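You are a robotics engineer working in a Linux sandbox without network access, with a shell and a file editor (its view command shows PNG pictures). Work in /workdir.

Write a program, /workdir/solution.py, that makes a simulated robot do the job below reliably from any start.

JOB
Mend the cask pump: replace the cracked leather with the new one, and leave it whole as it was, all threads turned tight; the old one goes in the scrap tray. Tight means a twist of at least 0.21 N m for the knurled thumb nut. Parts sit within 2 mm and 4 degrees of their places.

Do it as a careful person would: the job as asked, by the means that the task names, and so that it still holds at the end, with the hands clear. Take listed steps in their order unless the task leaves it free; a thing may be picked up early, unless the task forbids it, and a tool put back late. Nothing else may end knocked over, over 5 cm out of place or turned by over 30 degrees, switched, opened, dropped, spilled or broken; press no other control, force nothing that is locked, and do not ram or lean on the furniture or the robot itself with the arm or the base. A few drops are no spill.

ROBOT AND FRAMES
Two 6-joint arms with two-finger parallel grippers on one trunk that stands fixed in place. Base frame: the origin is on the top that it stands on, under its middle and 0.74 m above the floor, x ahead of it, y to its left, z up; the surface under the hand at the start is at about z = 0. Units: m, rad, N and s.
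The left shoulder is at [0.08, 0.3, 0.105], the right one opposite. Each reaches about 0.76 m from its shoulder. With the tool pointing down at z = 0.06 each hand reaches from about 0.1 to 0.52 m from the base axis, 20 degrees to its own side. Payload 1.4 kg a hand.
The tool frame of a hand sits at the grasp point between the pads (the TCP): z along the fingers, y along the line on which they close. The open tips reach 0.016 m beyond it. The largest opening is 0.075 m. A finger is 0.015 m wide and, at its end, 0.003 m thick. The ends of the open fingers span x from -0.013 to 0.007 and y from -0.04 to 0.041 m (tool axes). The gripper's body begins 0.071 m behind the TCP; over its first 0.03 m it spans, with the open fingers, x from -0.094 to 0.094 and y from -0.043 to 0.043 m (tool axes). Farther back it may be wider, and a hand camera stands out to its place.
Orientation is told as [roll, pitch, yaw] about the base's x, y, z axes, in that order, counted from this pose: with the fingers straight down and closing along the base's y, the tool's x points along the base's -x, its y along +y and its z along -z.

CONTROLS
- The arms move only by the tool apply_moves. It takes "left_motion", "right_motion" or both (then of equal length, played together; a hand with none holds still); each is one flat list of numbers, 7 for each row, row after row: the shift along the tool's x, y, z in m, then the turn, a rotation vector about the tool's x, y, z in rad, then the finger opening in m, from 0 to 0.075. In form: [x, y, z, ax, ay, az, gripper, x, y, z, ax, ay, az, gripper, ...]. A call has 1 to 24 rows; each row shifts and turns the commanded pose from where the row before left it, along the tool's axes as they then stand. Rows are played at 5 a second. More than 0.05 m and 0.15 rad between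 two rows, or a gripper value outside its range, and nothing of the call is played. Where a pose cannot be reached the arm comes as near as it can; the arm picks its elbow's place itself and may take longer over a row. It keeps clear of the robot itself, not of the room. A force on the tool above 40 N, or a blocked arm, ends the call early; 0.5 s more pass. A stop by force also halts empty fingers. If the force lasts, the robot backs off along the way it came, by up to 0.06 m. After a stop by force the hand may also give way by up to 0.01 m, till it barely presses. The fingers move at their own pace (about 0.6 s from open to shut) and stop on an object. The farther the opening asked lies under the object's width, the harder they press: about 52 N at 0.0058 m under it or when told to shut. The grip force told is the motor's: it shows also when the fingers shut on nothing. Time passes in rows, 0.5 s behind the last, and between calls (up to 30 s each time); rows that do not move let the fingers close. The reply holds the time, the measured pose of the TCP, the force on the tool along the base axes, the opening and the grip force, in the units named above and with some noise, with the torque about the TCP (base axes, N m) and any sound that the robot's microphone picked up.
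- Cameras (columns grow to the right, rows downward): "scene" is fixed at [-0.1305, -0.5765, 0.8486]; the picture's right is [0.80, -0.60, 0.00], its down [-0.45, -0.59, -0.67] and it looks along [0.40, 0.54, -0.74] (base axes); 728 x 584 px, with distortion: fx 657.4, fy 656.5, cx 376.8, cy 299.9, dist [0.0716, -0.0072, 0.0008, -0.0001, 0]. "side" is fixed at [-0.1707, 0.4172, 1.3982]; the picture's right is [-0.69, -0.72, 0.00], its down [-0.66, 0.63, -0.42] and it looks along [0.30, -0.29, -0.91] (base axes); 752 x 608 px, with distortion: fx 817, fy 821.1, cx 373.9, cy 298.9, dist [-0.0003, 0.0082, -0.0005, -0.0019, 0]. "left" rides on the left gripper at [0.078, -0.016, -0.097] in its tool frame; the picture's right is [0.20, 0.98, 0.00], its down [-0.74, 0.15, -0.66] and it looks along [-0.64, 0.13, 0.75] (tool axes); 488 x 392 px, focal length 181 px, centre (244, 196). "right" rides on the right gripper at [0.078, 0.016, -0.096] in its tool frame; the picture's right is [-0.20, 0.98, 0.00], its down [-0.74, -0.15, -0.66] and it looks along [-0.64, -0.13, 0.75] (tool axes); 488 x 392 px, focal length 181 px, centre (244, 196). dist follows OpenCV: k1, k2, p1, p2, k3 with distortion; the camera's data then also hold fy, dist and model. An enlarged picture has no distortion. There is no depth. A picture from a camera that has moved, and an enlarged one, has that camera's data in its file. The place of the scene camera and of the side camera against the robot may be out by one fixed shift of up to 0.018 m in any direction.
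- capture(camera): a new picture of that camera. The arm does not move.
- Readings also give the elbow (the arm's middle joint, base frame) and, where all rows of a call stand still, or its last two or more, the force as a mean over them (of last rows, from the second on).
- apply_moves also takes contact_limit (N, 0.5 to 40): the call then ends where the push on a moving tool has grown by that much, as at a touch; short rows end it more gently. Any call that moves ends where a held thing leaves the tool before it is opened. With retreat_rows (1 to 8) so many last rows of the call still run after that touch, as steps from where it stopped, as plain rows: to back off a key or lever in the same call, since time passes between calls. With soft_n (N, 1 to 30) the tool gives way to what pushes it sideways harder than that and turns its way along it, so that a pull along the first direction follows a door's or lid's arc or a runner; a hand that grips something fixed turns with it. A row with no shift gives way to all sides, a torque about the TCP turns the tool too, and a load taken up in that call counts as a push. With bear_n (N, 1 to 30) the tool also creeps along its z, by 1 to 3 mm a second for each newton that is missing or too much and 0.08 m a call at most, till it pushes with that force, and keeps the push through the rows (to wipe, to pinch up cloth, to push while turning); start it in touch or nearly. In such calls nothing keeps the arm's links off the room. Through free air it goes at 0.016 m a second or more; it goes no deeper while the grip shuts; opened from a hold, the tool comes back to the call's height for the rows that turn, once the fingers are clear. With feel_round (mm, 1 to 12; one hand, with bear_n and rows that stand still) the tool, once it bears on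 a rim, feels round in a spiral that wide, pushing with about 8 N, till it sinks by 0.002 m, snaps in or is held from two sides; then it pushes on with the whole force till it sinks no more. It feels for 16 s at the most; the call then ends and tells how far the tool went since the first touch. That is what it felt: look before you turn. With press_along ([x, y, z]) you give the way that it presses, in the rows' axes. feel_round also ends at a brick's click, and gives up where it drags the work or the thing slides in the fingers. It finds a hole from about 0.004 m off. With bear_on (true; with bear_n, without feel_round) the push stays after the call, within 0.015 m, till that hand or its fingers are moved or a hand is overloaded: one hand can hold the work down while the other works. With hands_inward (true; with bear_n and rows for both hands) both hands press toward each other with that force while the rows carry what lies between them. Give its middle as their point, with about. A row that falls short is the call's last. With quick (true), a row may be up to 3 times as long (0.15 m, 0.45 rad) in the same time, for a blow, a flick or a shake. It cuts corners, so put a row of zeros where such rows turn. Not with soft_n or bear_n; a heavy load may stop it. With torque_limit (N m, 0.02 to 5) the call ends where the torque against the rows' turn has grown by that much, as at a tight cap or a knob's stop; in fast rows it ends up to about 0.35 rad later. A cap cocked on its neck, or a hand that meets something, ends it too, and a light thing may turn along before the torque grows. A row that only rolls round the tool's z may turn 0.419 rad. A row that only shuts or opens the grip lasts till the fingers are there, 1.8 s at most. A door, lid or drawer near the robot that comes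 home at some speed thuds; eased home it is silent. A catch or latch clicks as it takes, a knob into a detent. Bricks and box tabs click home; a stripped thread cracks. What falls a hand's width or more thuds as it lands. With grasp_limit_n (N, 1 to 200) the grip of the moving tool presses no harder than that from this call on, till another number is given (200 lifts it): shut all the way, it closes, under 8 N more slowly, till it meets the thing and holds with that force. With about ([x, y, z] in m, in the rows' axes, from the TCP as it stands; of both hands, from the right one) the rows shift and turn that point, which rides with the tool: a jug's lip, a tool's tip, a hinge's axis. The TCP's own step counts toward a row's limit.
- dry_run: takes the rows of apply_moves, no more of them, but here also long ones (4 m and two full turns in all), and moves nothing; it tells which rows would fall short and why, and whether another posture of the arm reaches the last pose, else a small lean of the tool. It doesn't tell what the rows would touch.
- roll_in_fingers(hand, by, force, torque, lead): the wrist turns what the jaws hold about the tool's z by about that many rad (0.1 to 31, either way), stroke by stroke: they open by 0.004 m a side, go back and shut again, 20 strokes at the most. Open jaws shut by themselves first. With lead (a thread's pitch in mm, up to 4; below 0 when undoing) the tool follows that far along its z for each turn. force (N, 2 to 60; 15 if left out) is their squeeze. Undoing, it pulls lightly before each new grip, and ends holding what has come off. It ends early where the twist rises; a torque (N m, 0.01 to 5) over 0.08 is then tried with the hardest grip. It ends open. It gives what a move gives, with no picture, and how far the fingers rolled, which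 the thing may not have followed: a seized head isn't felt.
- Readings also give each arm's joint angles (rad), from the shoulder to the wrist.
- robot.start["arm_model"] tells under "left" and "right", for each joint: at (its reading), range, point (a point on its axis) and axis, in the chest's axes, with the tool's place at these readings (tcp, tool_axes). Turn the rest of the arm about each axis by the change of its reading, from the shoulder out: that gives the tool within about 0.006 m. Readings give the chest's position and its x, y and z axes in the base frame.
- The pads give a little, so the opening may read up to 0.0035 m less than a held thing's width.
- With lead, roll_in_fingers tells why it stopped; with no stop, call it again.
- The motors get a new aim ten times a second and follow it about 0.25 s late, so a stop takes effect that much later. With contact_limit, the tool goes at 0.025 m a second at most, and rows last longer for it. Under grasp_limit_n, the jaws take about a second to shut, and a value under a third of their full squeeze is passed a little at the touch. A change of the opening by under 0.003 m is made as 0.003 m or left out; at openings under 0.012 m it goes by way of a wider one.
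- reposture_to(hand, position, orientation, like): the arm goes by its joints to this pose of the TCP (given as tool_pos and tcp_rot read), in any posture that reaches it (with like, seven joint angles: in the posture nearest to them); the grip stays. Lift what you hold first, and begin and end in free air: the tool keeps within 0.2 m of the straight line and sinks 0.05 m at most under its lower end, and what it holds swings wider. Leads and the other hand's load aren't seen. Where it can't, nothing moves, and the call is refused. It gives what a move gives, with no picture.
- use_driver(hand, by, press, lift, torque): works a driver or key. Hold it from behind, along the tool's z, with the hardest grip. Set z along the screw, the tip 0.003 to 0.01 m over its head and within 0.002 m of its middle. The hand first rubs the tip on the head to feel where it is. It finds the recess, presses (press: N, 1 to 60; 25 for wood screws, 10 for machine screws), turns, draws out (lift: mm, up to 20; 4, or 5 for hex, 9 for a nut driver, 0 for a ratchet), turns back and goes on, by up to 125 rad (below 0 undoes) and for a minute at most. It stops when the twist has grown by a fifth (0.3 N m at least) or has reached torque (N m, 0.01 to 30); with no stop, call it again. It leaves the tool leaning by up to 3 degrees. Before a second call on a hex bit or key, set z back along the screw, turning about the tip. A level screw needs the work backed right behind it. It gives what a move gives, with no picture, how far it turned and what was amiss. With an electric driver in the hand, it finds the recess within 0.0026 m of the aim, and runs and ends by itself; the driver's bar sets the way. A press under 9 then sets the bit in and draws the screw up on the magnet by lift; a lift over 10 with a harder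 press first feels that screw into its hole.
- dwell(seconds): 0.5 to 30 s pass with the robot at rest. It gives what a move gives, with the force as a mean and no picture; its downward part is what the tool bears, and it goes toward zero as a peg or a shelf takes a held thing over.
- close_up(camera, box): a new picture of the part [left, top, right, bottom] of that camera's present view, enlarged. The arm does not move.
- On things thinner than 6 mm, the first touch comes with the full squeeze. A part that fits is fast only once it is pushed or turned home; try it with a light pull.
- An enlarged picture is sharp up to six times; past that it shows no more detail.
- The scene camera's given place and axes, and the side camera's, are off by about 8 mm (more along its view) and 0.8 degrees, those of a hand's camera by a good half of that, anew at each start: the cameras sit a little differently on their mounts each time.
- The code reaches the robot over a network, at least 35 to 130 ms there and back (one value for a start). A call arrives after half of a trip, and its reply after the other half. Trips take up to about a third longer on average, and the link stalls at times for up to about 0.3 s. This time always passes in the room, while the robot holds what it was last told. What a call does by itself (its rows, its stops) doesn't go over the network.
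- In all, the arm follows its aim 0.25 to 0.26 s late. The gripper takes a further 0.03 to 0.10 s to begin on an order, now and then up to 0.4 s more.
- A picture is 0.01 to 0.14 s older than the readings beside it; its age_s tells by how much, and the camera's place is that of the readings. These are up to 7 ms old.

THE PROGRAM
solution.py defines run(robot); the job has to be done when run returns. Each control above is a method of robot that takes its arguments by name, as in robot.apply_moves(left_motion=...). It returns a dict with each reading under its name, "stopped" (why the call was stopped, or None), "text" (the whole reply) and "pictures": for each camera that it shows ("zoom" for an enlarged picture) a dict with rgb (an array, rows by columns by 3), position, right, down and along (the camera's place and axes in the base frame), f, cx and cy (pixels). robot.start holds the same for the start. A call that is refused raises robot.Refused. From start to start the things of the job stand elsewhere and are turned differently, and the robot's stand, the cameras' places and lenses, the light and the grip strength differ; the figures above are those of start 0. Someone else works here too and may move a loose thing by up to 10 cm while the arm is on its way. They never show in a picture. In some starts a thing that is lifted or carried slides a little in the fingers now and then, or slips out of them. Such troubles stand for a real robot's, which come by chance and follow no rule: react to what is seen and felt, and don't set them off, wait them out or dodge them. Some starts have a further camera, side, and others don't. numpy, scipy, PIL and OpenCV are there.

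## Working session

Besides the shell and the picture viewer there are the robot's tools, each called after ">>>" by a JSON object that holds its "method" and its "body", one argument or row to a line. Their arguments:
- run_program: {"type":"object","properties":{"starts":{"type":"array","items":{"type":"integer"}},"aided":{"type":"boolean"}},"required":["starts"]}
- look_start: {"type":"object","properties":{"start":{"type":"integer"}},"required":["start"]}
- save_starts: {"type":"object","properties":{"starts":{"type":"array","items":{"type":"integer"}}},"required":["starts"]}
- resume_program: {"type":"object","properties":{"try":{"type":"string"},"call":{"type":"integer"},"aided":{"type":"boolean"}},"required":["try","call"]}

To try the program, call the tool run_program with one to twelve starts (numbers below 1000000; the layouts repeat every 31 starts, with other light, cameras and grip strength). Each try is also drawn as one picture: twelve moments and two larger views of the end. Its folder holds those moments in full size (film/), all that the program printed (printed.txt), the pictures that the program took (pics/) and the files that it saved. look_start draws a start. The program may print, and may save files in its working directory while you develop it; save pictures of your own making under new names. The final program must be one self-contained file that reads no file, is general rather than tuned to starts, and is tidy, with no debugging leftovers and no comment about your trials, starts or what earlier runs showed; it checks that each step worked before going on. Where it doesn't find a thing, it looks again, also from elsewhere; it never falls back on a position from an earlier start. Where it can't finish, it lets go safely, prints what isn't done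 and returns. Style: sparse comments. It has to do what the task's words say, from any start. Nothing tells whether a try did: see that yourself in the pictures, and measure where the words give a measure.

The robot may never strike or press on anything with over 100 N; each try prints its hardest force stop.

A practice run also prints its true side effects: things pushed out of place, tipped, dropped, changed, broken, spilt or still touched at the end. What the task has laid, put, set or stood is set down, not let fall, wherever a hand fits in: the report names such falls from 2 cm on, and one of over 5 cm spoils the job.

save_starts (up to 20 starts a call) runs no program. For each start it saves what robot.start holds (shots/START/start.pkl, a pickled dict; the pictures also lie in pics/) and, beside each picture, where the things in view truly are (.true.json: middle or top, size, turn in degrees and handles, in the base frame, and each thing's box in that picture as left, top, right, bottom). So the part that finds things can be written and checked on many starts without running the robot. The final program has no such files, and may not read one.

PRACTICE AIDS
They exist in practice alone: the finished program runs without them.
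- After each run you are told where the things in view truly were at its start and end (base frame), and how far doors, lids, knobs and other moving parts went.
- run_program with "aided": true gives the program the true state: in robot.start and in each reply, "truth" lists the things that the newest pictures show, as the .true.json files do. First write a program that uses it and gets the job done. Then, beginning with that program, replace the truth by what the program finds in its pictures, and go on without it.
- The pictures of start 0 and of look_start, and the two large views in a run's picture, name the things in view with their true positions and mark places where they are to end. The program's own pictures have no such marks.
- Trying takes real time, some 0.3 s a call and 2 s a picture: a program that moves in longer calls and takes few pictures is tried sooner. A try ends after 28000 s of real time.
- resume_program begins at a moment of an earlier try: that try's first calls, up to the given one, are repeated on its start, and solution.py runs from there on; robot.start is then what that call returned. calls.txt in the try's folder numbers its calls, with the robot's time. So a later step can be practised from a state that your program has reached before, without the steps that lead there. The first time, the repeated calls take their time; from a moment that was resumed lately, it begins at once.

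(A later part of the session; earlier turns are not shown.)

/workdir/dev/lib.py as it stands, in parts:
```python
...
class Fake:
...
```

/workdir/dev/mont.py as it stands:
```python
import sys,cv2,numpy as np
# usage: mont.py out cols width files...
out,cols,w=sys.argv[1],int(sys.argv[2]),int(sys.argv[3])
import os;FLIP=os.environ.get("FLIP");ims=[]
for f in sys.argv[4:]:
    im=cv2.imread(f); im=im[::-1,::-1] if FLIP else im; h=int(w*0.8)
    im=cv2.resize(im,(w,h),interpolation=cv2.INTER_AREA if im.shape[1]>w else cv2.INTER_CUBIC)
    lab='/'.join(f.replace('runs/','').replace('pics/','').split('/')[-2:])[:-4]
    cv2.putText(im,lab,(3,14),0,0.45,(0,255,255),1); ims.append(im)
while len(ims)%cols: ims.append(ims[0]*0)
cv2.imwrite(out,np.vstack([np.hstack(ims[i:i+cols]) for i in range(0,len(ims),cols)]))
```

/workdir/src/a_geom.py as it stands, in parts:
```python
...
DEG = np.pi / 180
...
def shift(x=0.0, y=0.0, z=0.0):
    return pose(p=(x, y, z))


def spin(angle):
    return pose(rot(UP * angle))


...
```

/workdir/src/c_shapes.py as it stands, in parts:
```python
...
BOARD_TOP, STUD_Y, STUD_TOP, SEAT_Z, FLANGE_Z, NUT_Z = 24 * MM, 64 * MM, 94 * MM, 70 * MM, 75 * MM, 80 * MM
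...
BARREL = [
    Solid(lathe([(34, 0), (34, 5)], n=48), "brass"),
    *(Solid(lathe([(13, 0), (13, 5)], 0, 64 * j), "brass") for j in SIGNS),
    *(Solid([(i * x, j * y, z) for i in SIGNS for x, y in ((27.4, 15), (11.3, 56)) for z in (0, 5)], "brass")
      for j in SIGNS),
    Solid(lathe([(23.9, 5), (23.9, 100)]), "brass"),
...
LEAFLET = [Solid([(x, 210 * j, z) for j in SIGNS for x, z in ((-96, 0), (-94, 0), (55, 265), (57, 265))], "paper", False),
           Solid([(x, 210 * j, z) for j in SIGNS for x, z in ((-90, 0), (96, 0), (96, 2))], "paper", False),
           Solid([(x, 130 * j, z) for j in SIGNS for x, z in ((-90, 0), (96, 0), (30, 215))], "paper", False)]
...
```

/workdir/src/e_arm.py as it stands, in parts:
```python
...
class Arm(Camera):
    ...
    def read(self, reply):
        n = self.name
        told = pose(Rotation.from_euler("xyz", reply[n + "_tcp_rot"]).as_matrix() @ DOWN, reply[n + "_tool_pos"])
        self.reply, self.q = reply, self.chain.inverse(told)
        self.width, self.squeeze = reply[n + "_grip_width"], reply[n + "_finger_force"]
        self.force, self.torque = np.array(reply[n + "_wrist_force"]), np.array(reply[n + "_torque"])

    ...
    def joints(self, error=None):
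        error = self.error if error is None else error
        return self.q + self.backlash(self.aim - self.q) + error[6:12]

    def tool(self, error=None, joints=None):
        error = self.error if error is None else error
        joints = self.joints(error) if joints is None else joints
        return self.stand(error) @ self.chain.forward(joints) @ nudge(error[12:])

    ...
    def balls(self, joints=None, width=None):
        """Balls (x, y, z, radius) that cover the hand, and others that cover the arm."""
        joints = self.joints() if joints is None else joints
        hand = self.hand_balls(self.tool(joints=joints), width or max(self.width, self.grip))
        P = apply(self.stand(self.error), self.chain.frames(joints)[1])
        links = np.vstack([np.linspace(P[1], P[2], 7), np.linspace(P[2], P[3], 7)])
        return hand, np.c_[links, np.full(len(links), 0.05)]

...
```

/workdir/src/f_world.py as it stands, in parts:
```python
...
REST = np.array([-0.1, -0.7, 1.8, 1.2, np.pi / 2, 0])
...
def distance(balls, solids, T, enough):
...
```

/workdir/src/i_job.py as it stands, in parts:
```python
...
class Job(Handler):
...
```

```bash
cd /workdir/runs/035_start25/pics; python ../../../dev/mont.py /tmp/m.png 3 520 018_side.png 019_scene.png $(ls 0[2-3]*_left.png | head -4)
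```

```text
(no output)
```

View /tmp/m.png

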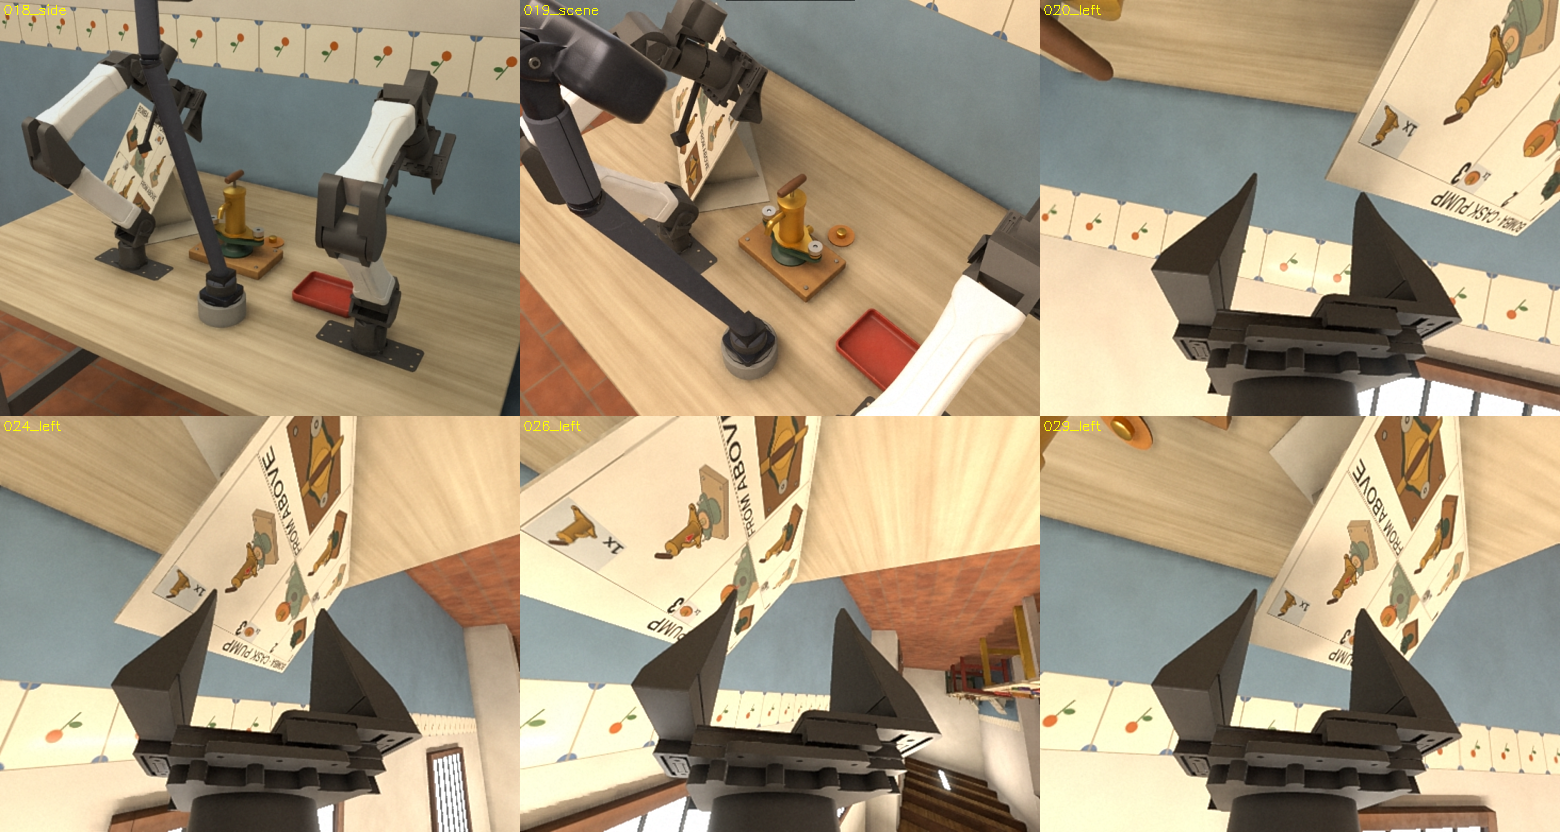

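```bash
cd /workdir/runs/035_start25/pics; ls ../film | head -20; python ../../../dev/mont.py /tmp/m.png 3 560 000_side.png 000_scene.png 000_left.png 018_side.png 019_scene.png 007_zoom.png; head -14 ../calls.txt | cut -c1-200
```

```text
00_0s.png
01_36s.png
02_90s.png
03_130s.png
04_181s.png
05_280s.png
06_392s.png
07_598s.png
08_699s.png
09_819s.png
10_1012s.png
11_1130s.png
1 1.0 s reposture_to
2 1.1 s close_up
3 2.0 s reposture_to
4 2.1 s close_up
5 2.4 s close_up
6 2.5 s close_up
7 5.8 s close_up
8 6.0 s close_up
9 12.8 s apply_moves
10 16.4 s apply_moves
11 16.5 s close_up
12 16.7 s close_up
13 20.1 s close_up
14 20.2 s close_up
```

View /tmp/m.png

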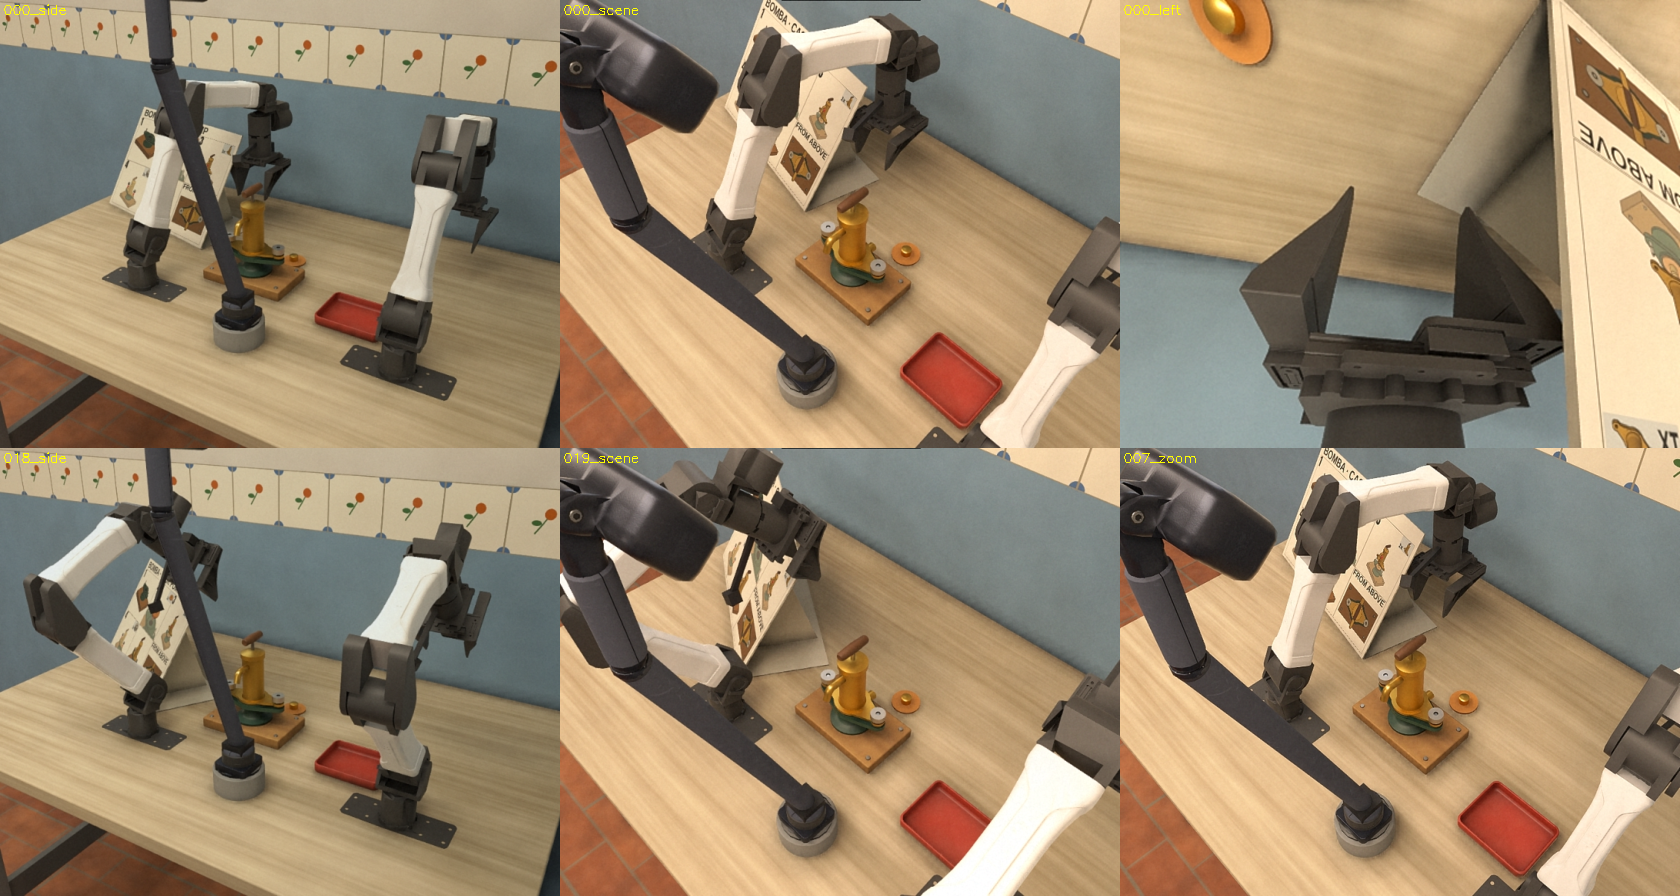

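```bash
cd /workdir; cat dev/lib.py; cat dev/t18.py; ls shots | wc -l; ls shots | sort -n | tr '\n' ' '
```

```text
import glob,json,pickle,time,sys
for f in sorted(glob.glob('src/[a-z]_*.py')): exec(compile(open(f).read(),f,'exec'))
_s=open('dev/pm.py').read();exec(_s[_s.index('def draw'):_s.index('FG=dict')])
np.set_printoptions(precision=1,suppress=True,linewidth=190)
log=lambda *a:None
log_look=log_match=log_trouble=log
class Fake:
    def __init__(s,n):
        s.start=pickle.load(open(f'shots/{n}/start.pkl','rb'));s.tr={}
        for f in glob.glob(f'shots/{n}/pics/*.true.json'):
            for t in json.load(open(f))['things']: s.tr[t['name']]=t
        s.C=(np.array(s.tr['pump barrel']['centre'])+[.018,0,0])*[1,1,0]
    def capture(s,camera): return dict(pictures=s.start['pictures'])
    def close_up(s,camera,box):
        d=s.start['pictures'][camera];p=Picture(d);k=min(2.5,p.size[0]/(box[2]-box[0]))
        rgb=cv2.resize(p.rgb[box[1]:box[3],box[0]:box[2]],None,fx=k,fy=k,interpolation=cv2.INTER_CUBIC)
        return dict(pictures=dict(zoom={**d,'rgb':rgb,'dist':None,'f':d['f']*k,'cx':(d['cx']-box[0])*k,'cy':(d['cy']-box[1])*k}))
exec(open('dev/lib.py').read())
for s in range(31):
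    r=Fake(s);t=r.tr['leaflet'];o=str(s)
    for cam in r.start['pictures']:
        p=Picture(r.start['pictures'][cam]);t0=time.time();q,T=match_leaflet(p,p.told,Job(r).scene(p.told,None))
        o+=f" | {cam} {q:.2f} {np.round((T[:2,3]-t['centre'][:2])*1000)} {heading(T[:3,0])/DEG-t['yaw']-90:.0f}"
    print(o,round(time.time()-t0,1))
31
0 1 2 3 4 5 6 7 8 9 10 11 12 13 14 15 16 17 18 19 20 21 22 23 24 25 26 27 28 29 30 
```

```bash
cd /workdir; cat > dev/t19.py <<'E'
exec(open('dev/lib.py').read())
np.set_printoptions(precision=2)
for s in range(31):
    r=Fake(s);t=r.tr['leaflet'];j=Job(r);L=shift(*t['centre'][:2])@spin((t['yaw']+90)*DEG)
    o=f"{s} L{t['centre'][:2]} {t['yaw']+90} new{r.tr['new leather']['centre'][:2] if 'new leather' in r.tr else None}"
    for a in j.arms:
        path=np.linspace(a.joints(), np.r_[a.q[0], REST[1:]], 14)
        d=[distance(np.vstack(a.balls(q)),LEAFLET,L,.2)*1000 for q in path]
        b=[distance(np.vstack(a.balls(q)),BARREL,shift(*r.C[:2],FLANGE_Z),.2)*1000 for q in path]
        o+=f" | {a.tool()[:3,3]} q0 {a.q[0]:.2f} q5 {a.q[5]:.2f} leaf {d[0]:.0f} {min(d):.0f} bar {b[0]:.0f} {min(b):.0f}"
    print(o)
E
python dev/t19.py; python dev/t18.py | cut -c1-170
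```

```text
0 L[0.516, 0.344] 8.0 new[0.154, 0.122] | [0.4  0.29 0.11] q0 0.01 q5 0.02 leaf 18 18 bar 200 200 | [ 0.4  -0.29  0.12] q0 0.01 q5 0.01 leaf 200 200 bar 138 138
1 L[0.562, 0.332] 11.0 new[0.214, 0.188] | [0.4  0.29 0.11] q0 0.01 q5 0.02 leaf 54 54 bar 37 37 | [ 0.4  -0.29  0.12] q0 0.01 q5 0.02 leaf 200 200 bar 200 200
2 L[0.594, 0.321] -16.0 new[0.343, 0.311] | [0.4  0.29 0.11] q0 0.01 q5 0.02 leaf 63 63 bar 68 68 | [ 0.4  -0.29  0.12] q0 0.01 q5 0.02 leaf 200 200 bar 200 200
3 L[0.509, 0.535] 5.0 new[0.279, 0.383] | [0.4  0.29 0.11] q0 0.01 q5 0.02 leaf 27 27 bar 93 78 | [ 0.4  -0.29  0.12] q0 0.01 q5 0.01 leaf 200 200 bar 200 200
4 L[0.585, 0.279] 2.0 new[0.299, 0.184] | [0.4  0.29 0.11] q0 0.01 q5 0.02 leaf 77 77 bar 129 127 | [ 0.4  -0.29  0.12] q0 0.01 q5 0.01 leaf 200 200 bar 200 200
5 L[0.526, 0.417] 11.0 new[0.267, 0.071] | [0.4  0.29 0.11] q0 0.01 q5 0.02 leaf 36 36 bar 67 67 | [ 0.4  -0.29  0.12] q0 0.01 q5 0.02 leaf 200 200 bar 200 200
6 L[0.496, 0.501] 0.0 new[0.226, 0.413] | [0.4  0.29 0.13] q0 0.01 q5 0.02 leaf 13 13 bar 105 105 | [ 0.4  -0.29  0.12] q0 0.01 q5 0.02 leaf 200 200 bar 200 200
7 L[0.558, 0.464] 7.0 new[0.165, 0.164] | [0.4  0.29 0.11] q0 0.01 q5 0.02 leaf 66 66 bar 69 69 | [ 0.4  -0.29  0.12] q0 0.01 q5 0.02 leaf 200 200 bar 200 200
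8 L[0.553, 0.204] -14.0 new[0.229, 0.171] | [0.4  0.29 0.11] q0 0.01 q5 0.02 leaf 57 57 bar 172 168 | [ 0.4  -0.29  0.12] q0 0.01 q5 0.02 leaf 200 200 bar 173 173
9 L[0.603, 0.4] 11.0 new[0.226, 0.097] | [0.4  0.29 0.11] q0 0.01 q5 0.01 leaf 99 99 bar 68 68 | [ 0.4  -0.29  0.12] q0 0.01 q5 0.02 leaf 200 200 bar 200 200
10 L[0.48, 0.394] -15.0 new[0.273, 0.221] | [0.31 0.29 0.13] q0 0.01 q5 0.02 leaf 39 39 bar 102 102 | [ 0.4  -0.29  0.12] q0 0.01 q5 0.02 leaf 200 200 bar 200 200
11 L[0.636, 0.33] -3.0 new[0.202, 0.22] | [0.4  0.29 0.11] q0 0.01 q5 0.02 leaf 100 100 bar 68 68 | [ 0.4  -0.29  0.12] q0 0.01 q5 0.02 leaf 200 200 bar 200 200
12 L[0.458, 0.548] -19.0 new[0.226, 0.394] | [0.39 0.22 0.11] q0 0.21 q5 0.20 leaf 44 34 bar 27 27 | [ 0.4  -0.29  0.12] q0 0.01 q5 0.02 leaf 200 200 bar 200 200
13 L[0.51, 0.365] 3.0 new[0.344, 0.205] | [0.4  0.29 0.11] q0 0.01 q5 0.02 leaf 15 15 bar 129 127 | [ 0.4  -0.29  0.12] q0 0.01 q5 0.02 leaf 200 200 bar 200 200
14 L[0.533, 0.522] -1.0 new[0.339, 0.336] | [0.4  0.29 0.11] q0 0.01 q5 0.02 leaf 31 31 bar 36 36 | [ 0.4  -0.29  0.12] q0 0.01 q5 0.02 leaf 200 200 bar 200 200
15 L[0.522, 0.403] -4.0 new[0.215, 0.193] | [0.4  0.29 0.11] q0 0.01 q5 0.02 leaf 15 15 bar 128 124 | [ 0.4  -0.29  0.12] q0 0.01 q5 0.01 leaf 200 200 bar 200 200
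16 L[0.588, 0.514] -6.0 new[0.191, 0.393] | [0.4  0.29 0.11] q0 0.01 q5 0.02 leaf 58 58 bar 36 36 | [ 0.4  -0.29  0.12] q0 0.01 q5 0.02 leaf 200 200 bar 200 200
17 L[0.535, 0.436] 12.0 new[0.244, 0.061] | [0.4  0.29 0.12] q0 0.01 q5 0.02 leaf 54 54 bar 70 70 | [ 0.4  -0.29  0.12] q0 0.01 q5 0.02 leaf 200 200 bar 200 200
18 L[0.659, 0.447] 6.0 new[0.199, 0.147] | [0.4  0.29 0.11] q0 0.01 q5 0.02 leaf 99 99 bar 68 68 | [ 0.4  -0.29  0.12] q0 0.01 q5 0.02 leaf 200 200 bar 200 200
19 L[0.518, 0.138] 0.0 new[0.205, -0.079] | [0.4  0.29 0.11] q0 0.01 q5 0.01 leaf 21 21 bar 200 200 | [ 0.4  -0.29  0.12] q0 0.01 q5 0.02 leaf 155 155 bar 130 128
20 L[0.584, 0.324] -3.0 new[0.145, 0.144] | [0.4  0.29 0.11] q0 0.01 q5 0.02 leaf 74 74 bar 172 168 | [ 0.4  -0.29  0.12] q0 0.01 q5 0.02 leaf 200 200 bar 173 173
21 L[0.627, 0.291] 3.0 new[0.237, 0.208] | [0.4  0.29 0.11] q0 0.01 q5 0.02 leaf 99 99 bar 68 68 | [ 0.4  -0.29  0.12] q0 0.01 q5 0.02 leaf 200 200 bar 200 200
22 L[0.572, 0.147] -13.0 new[0.174, 0.226] | [0.4  0.29 0.11] q0 0.01 q5 0.01 leaf 80 80 bar 200 200 | [ 0.4  -0.29  0.12] q0 0.01 q5 0.02 leaf 174 174 bar 130 129
23 L[0.517, 0.219] 19.0 new[0.142, 0.058] | [0.31 0.29 0.11] q0 0.01 q5 0.02 leaf 55 55 bar 200 200 | [ 0.4  -0.29  0.12] q0 0.01 q5 0.01 leaf 194 192 bar 130 128
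24 L[0.556, 0.235] -12.0 new[0.179, 0.23] | [0.4  0.29 0.11] q0 0.01 q5 0.01 leaf 53 53 bar 129 127 | [ 0.4  -0.29  0.12] q0 0.01 q5 0.02 leaf 200 200 bar 200 200
25 L[0.398, 0.472] -14.0 new[0.322, 0.061] | [0.39 0.22 0.13] q0 0.20 q5 0.20 leaf -14 -17 bar 83 80 | [ 0.4  -0.29  0.11] q0 0.01 q5 0.02 leaf 200 200 bar 200 200
26 L[0.432, 0.426] -2.0 new[0.144, 0.15] | [0.31 0.29 0.12] q0 0.01 q5 0.02 leaf 23 23 bar 109 109 | [ 0.4  -0.29  0.12] q0 0.01 q5 0.01 leaf 200 200 bar 200 200
27 L[0.543, 0.264] -20.0 new[0.178, 0.176] | [0.4  0.29 0.11] q0 0.01 q5 0.02 leaf 32 32 bar 129 127 | [ 0.4  -0.29  0.12] q0 0.01 q5 0.02 leaf 200 200 bar 200 200
28 L[0.603, 0.416] -8.0 new[0.276, 0.331] | [0.4  0.29 0.11] q0 0.01 q5 0.02 leaf 70 70 bar 34 34 | [ 0.4  -0.29  0.12] q0 0.01 q5 0.02 leaf 200 200 bar 200 200
29 L[0.491, 0.329] 6.0 new[0.216, 0.163] | [0.39 0.22 0.13] q0 0.20 q5 0.20 leaf 19 19 bar 187 187 | [ 0.4  -0.29  0.12] q0 0.01 q5 -0.01 leaf 200 200 bar 142 141
30 L[0.586, 0.397] -6.0 new[0.241, 0.186] | [0.4  0.29 0.11] q0 0.01 q5 0.02 leaf 64 64 bar 129 127 | [ 0.4  -0.29  0.12] q0 0.01 q5 0.02 leaf 200 200 bar 200 200
0 | scene 0.60 [-3. 31.] 4 | right 0.32 [  65. -787.] 28 | left 0.44 [-9.  1.] -2 | side 0.70 [-19.  -0.] -2 0.6
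1 | scene 0.52 [-28.  -7.] 13 | right 0.30 [-162. -372.] -11 | left 0.44 [-19.  -2.] 1 | side 0.75 [1. 2.] 1 0.7
2 | scene 0.49 [-7. 22.] 22 | right 0.30 [-215. -392.] 22 | left 0.49 [-8. -7.] -2 | side 0.82 [ 4. -0.] -2 0.7
3 | scene 0.51 [ -9. -45.] -5 | right 0.26 [  94. -974.] 31 | left 0.63 [-30. -22.] 1 | side 0.94 [17. 13.] 1 0.7
4 | scene 0.76 [ 5. 21.] -2 | right 0.30 [ 131. -264.] -8 | left 0.58 [-25.  11.] -2 | side 0.68 [-12.  12.] 4 0.7
5 | scene 0.62 [-19. -13.] 1 | right 0.32 [ 196. -867.] -23 | left 0.56 [ -6. -10.] -5 | side 0.52 [-1.  1.] 1 0.6
6 | scene 0.49 [  4. -11.] 0 | right 0.27 [  75. -956.] 42 | left 0.69 [ -2. -10.] -6 | side 0.89 [-16.  -1.] 0 0.6
7 | scene 0.49 [ 5. 17.] -1 | right 0.32 [ 185. -959.] -19 | left 0.55 [ 5. 17.] -1 | side 0.73 [-23.  -6.] -1 0.6
8 | scene 0.71 [30. 40.] 2 | right 0.34 [-141. -359.] -4 | left 0.45 [-23.  36.] 14 | side 0.67 [-9. -3.] 2 0.6
9 | scene 0.81 [-2. -6.] 1 | right 0.32 [-213. -480.] -11 | left 0.48 [-20. -17.] -5 | side 0.81 [-4.  3.] 1 0.6
10 | scene 0.38 [ -90. -594.] 15 | right 0.29 [ 191. -806.] 9 | left 0.59 [-16.   8.] 3 | side 0.89 [-6.  6.] 3 0.6
11 | scene 0.50 [  0. -15.] -3 | right 0.32 [-331. -618.] -39 | left 0.38 [ -23. -135.] 9 | side 0.80 [-6.  0.] 3 0.6
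12 | scene 0.93 [-10. -10.] 1 | right 0.24 [  76. -873.] -5 | left 0.36 [-114. -273.] -11 | side 0.77 [-29.  -4.] 1 0.6
13 | scene 0.76 [-0. -5.] -3 | right 0.29 [-107. -491.] -15 | left 0.45 [-15.  -1.] 3 | side 0.57 [-5. -0.] 3 0.6
14 | scene 0.57 [-13. -12.] 1 | right 0.27 [-133. -562.] 1 | left 0.54 [ -7. -14.] -5 | side 0.77 [-13. -12.] 1 0.6
15 | scene 0.57 [-37.  -1.] -2 | right 0.32 [-119. -529.] -8 | left 0.61 [-16.   6.] -2 | side 0.74 [3. 4.] -2 0.6
16 | scene 0.47 [47.  9.] 18 | right 0.30 [-212. -555.] 12 | left 0.55 [-40.  12.] 0 | side 0.90 [-0.  7.] 0 0.6
17 | scene 0.52 [-20. -20.] 0 | right 0.30 [-131. -519.] -18 | left 0.53 [-26. -20.] -6 | side 0.74 [5. 6.] 0 0.6
18 | scene 0.55 [26. 17.] 0 | right 0.30 [-280. -518.] 0 | left 0.44 [-20. -18.] 0 | side 0.90 [-3.  4.] 0 0.6
19 | scene 0.63 [-38. -18.] 0 | right 0.33 [-209. -663.] -30 | left 0.51 [-8. -1.] -12 | side 0.73 [12. 12.] 0 0.6
20 | scene 0.61 [-4. -4.] 3 | right 0.32 [-187. -466.] -3 | left 0.49 [-14.  -4.] 3 | side 0.70 [ 6. -4.] 3 0.6
21 | scene 0.66 [ 10. -33.] 3 | right 0.32 [ -54. -740.] 33 | left 0.49 [-24.   4.] 3 | side 0.81 [ 6. -3.] 3 0.6
22 | scene 0.93 [-9. -1.] 1 | right 0.37 [-189. -328.] 7 | left 0.45 [-21.  -8.] 1 | side 0.82 [-7.  9.] 1 0.6
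23 | scene 0.54 [-19.  -5.] -1 | right 0.33 [-117. -399.] -19 | left 0.58 [0. 2.] -1 | side 0.82 [ -6. -11.] -1 0.6
24 | scene 0.75 [-6. -4.] 0 | right 0.29 [ 106. -151.] 0 | left 0.48 [-16.  20.] 6 | side 0.75 [-16.  -2.] 0 0.6
25 | scene 0.50 [-8. 18.] 2 | right 0.25 [  50. -996.] -16 | left 0.48 [  3. -14.] -4 | side 0.45 [-233. -297.] 56 0.6
26 | scene 0.62 [-12.  -6.] 2 | right 0.35 [ 262. -902.] 14 | left 0.59 [-12.  -6.] 2 | side 0.64 [-2. -6.] 2 0.6
27 | scene 0.58 [37. 31.] 2 | right 0.31 [  30. -713.] 56 | left 0.54 [-12.  -5.] -10 | side 0.69 [-11.  15.] 2 0.6
28 | scene 0.46 [-105.  -30.] 44 | right 0.31 [-227. -748.] -10 | left 0.45 [-7. -6.] 2 | side 0.88 [-14.  25.] 2 0.7
29 | scene 0.57 [-13.   3.] 0 | right 0.32 [ 172. -720.] -12 | left 0.60 [-13.   3.] 0 | side 0.69 [-2. -6.] 0 0.6
30 | scene 0.58 [-2. -6.] 0 | right 0.29 [   7. -856.] 42 | left 0.43 [-22.  -4.] 0 | side 0.72 [-11.   5.] 0 0.6
```

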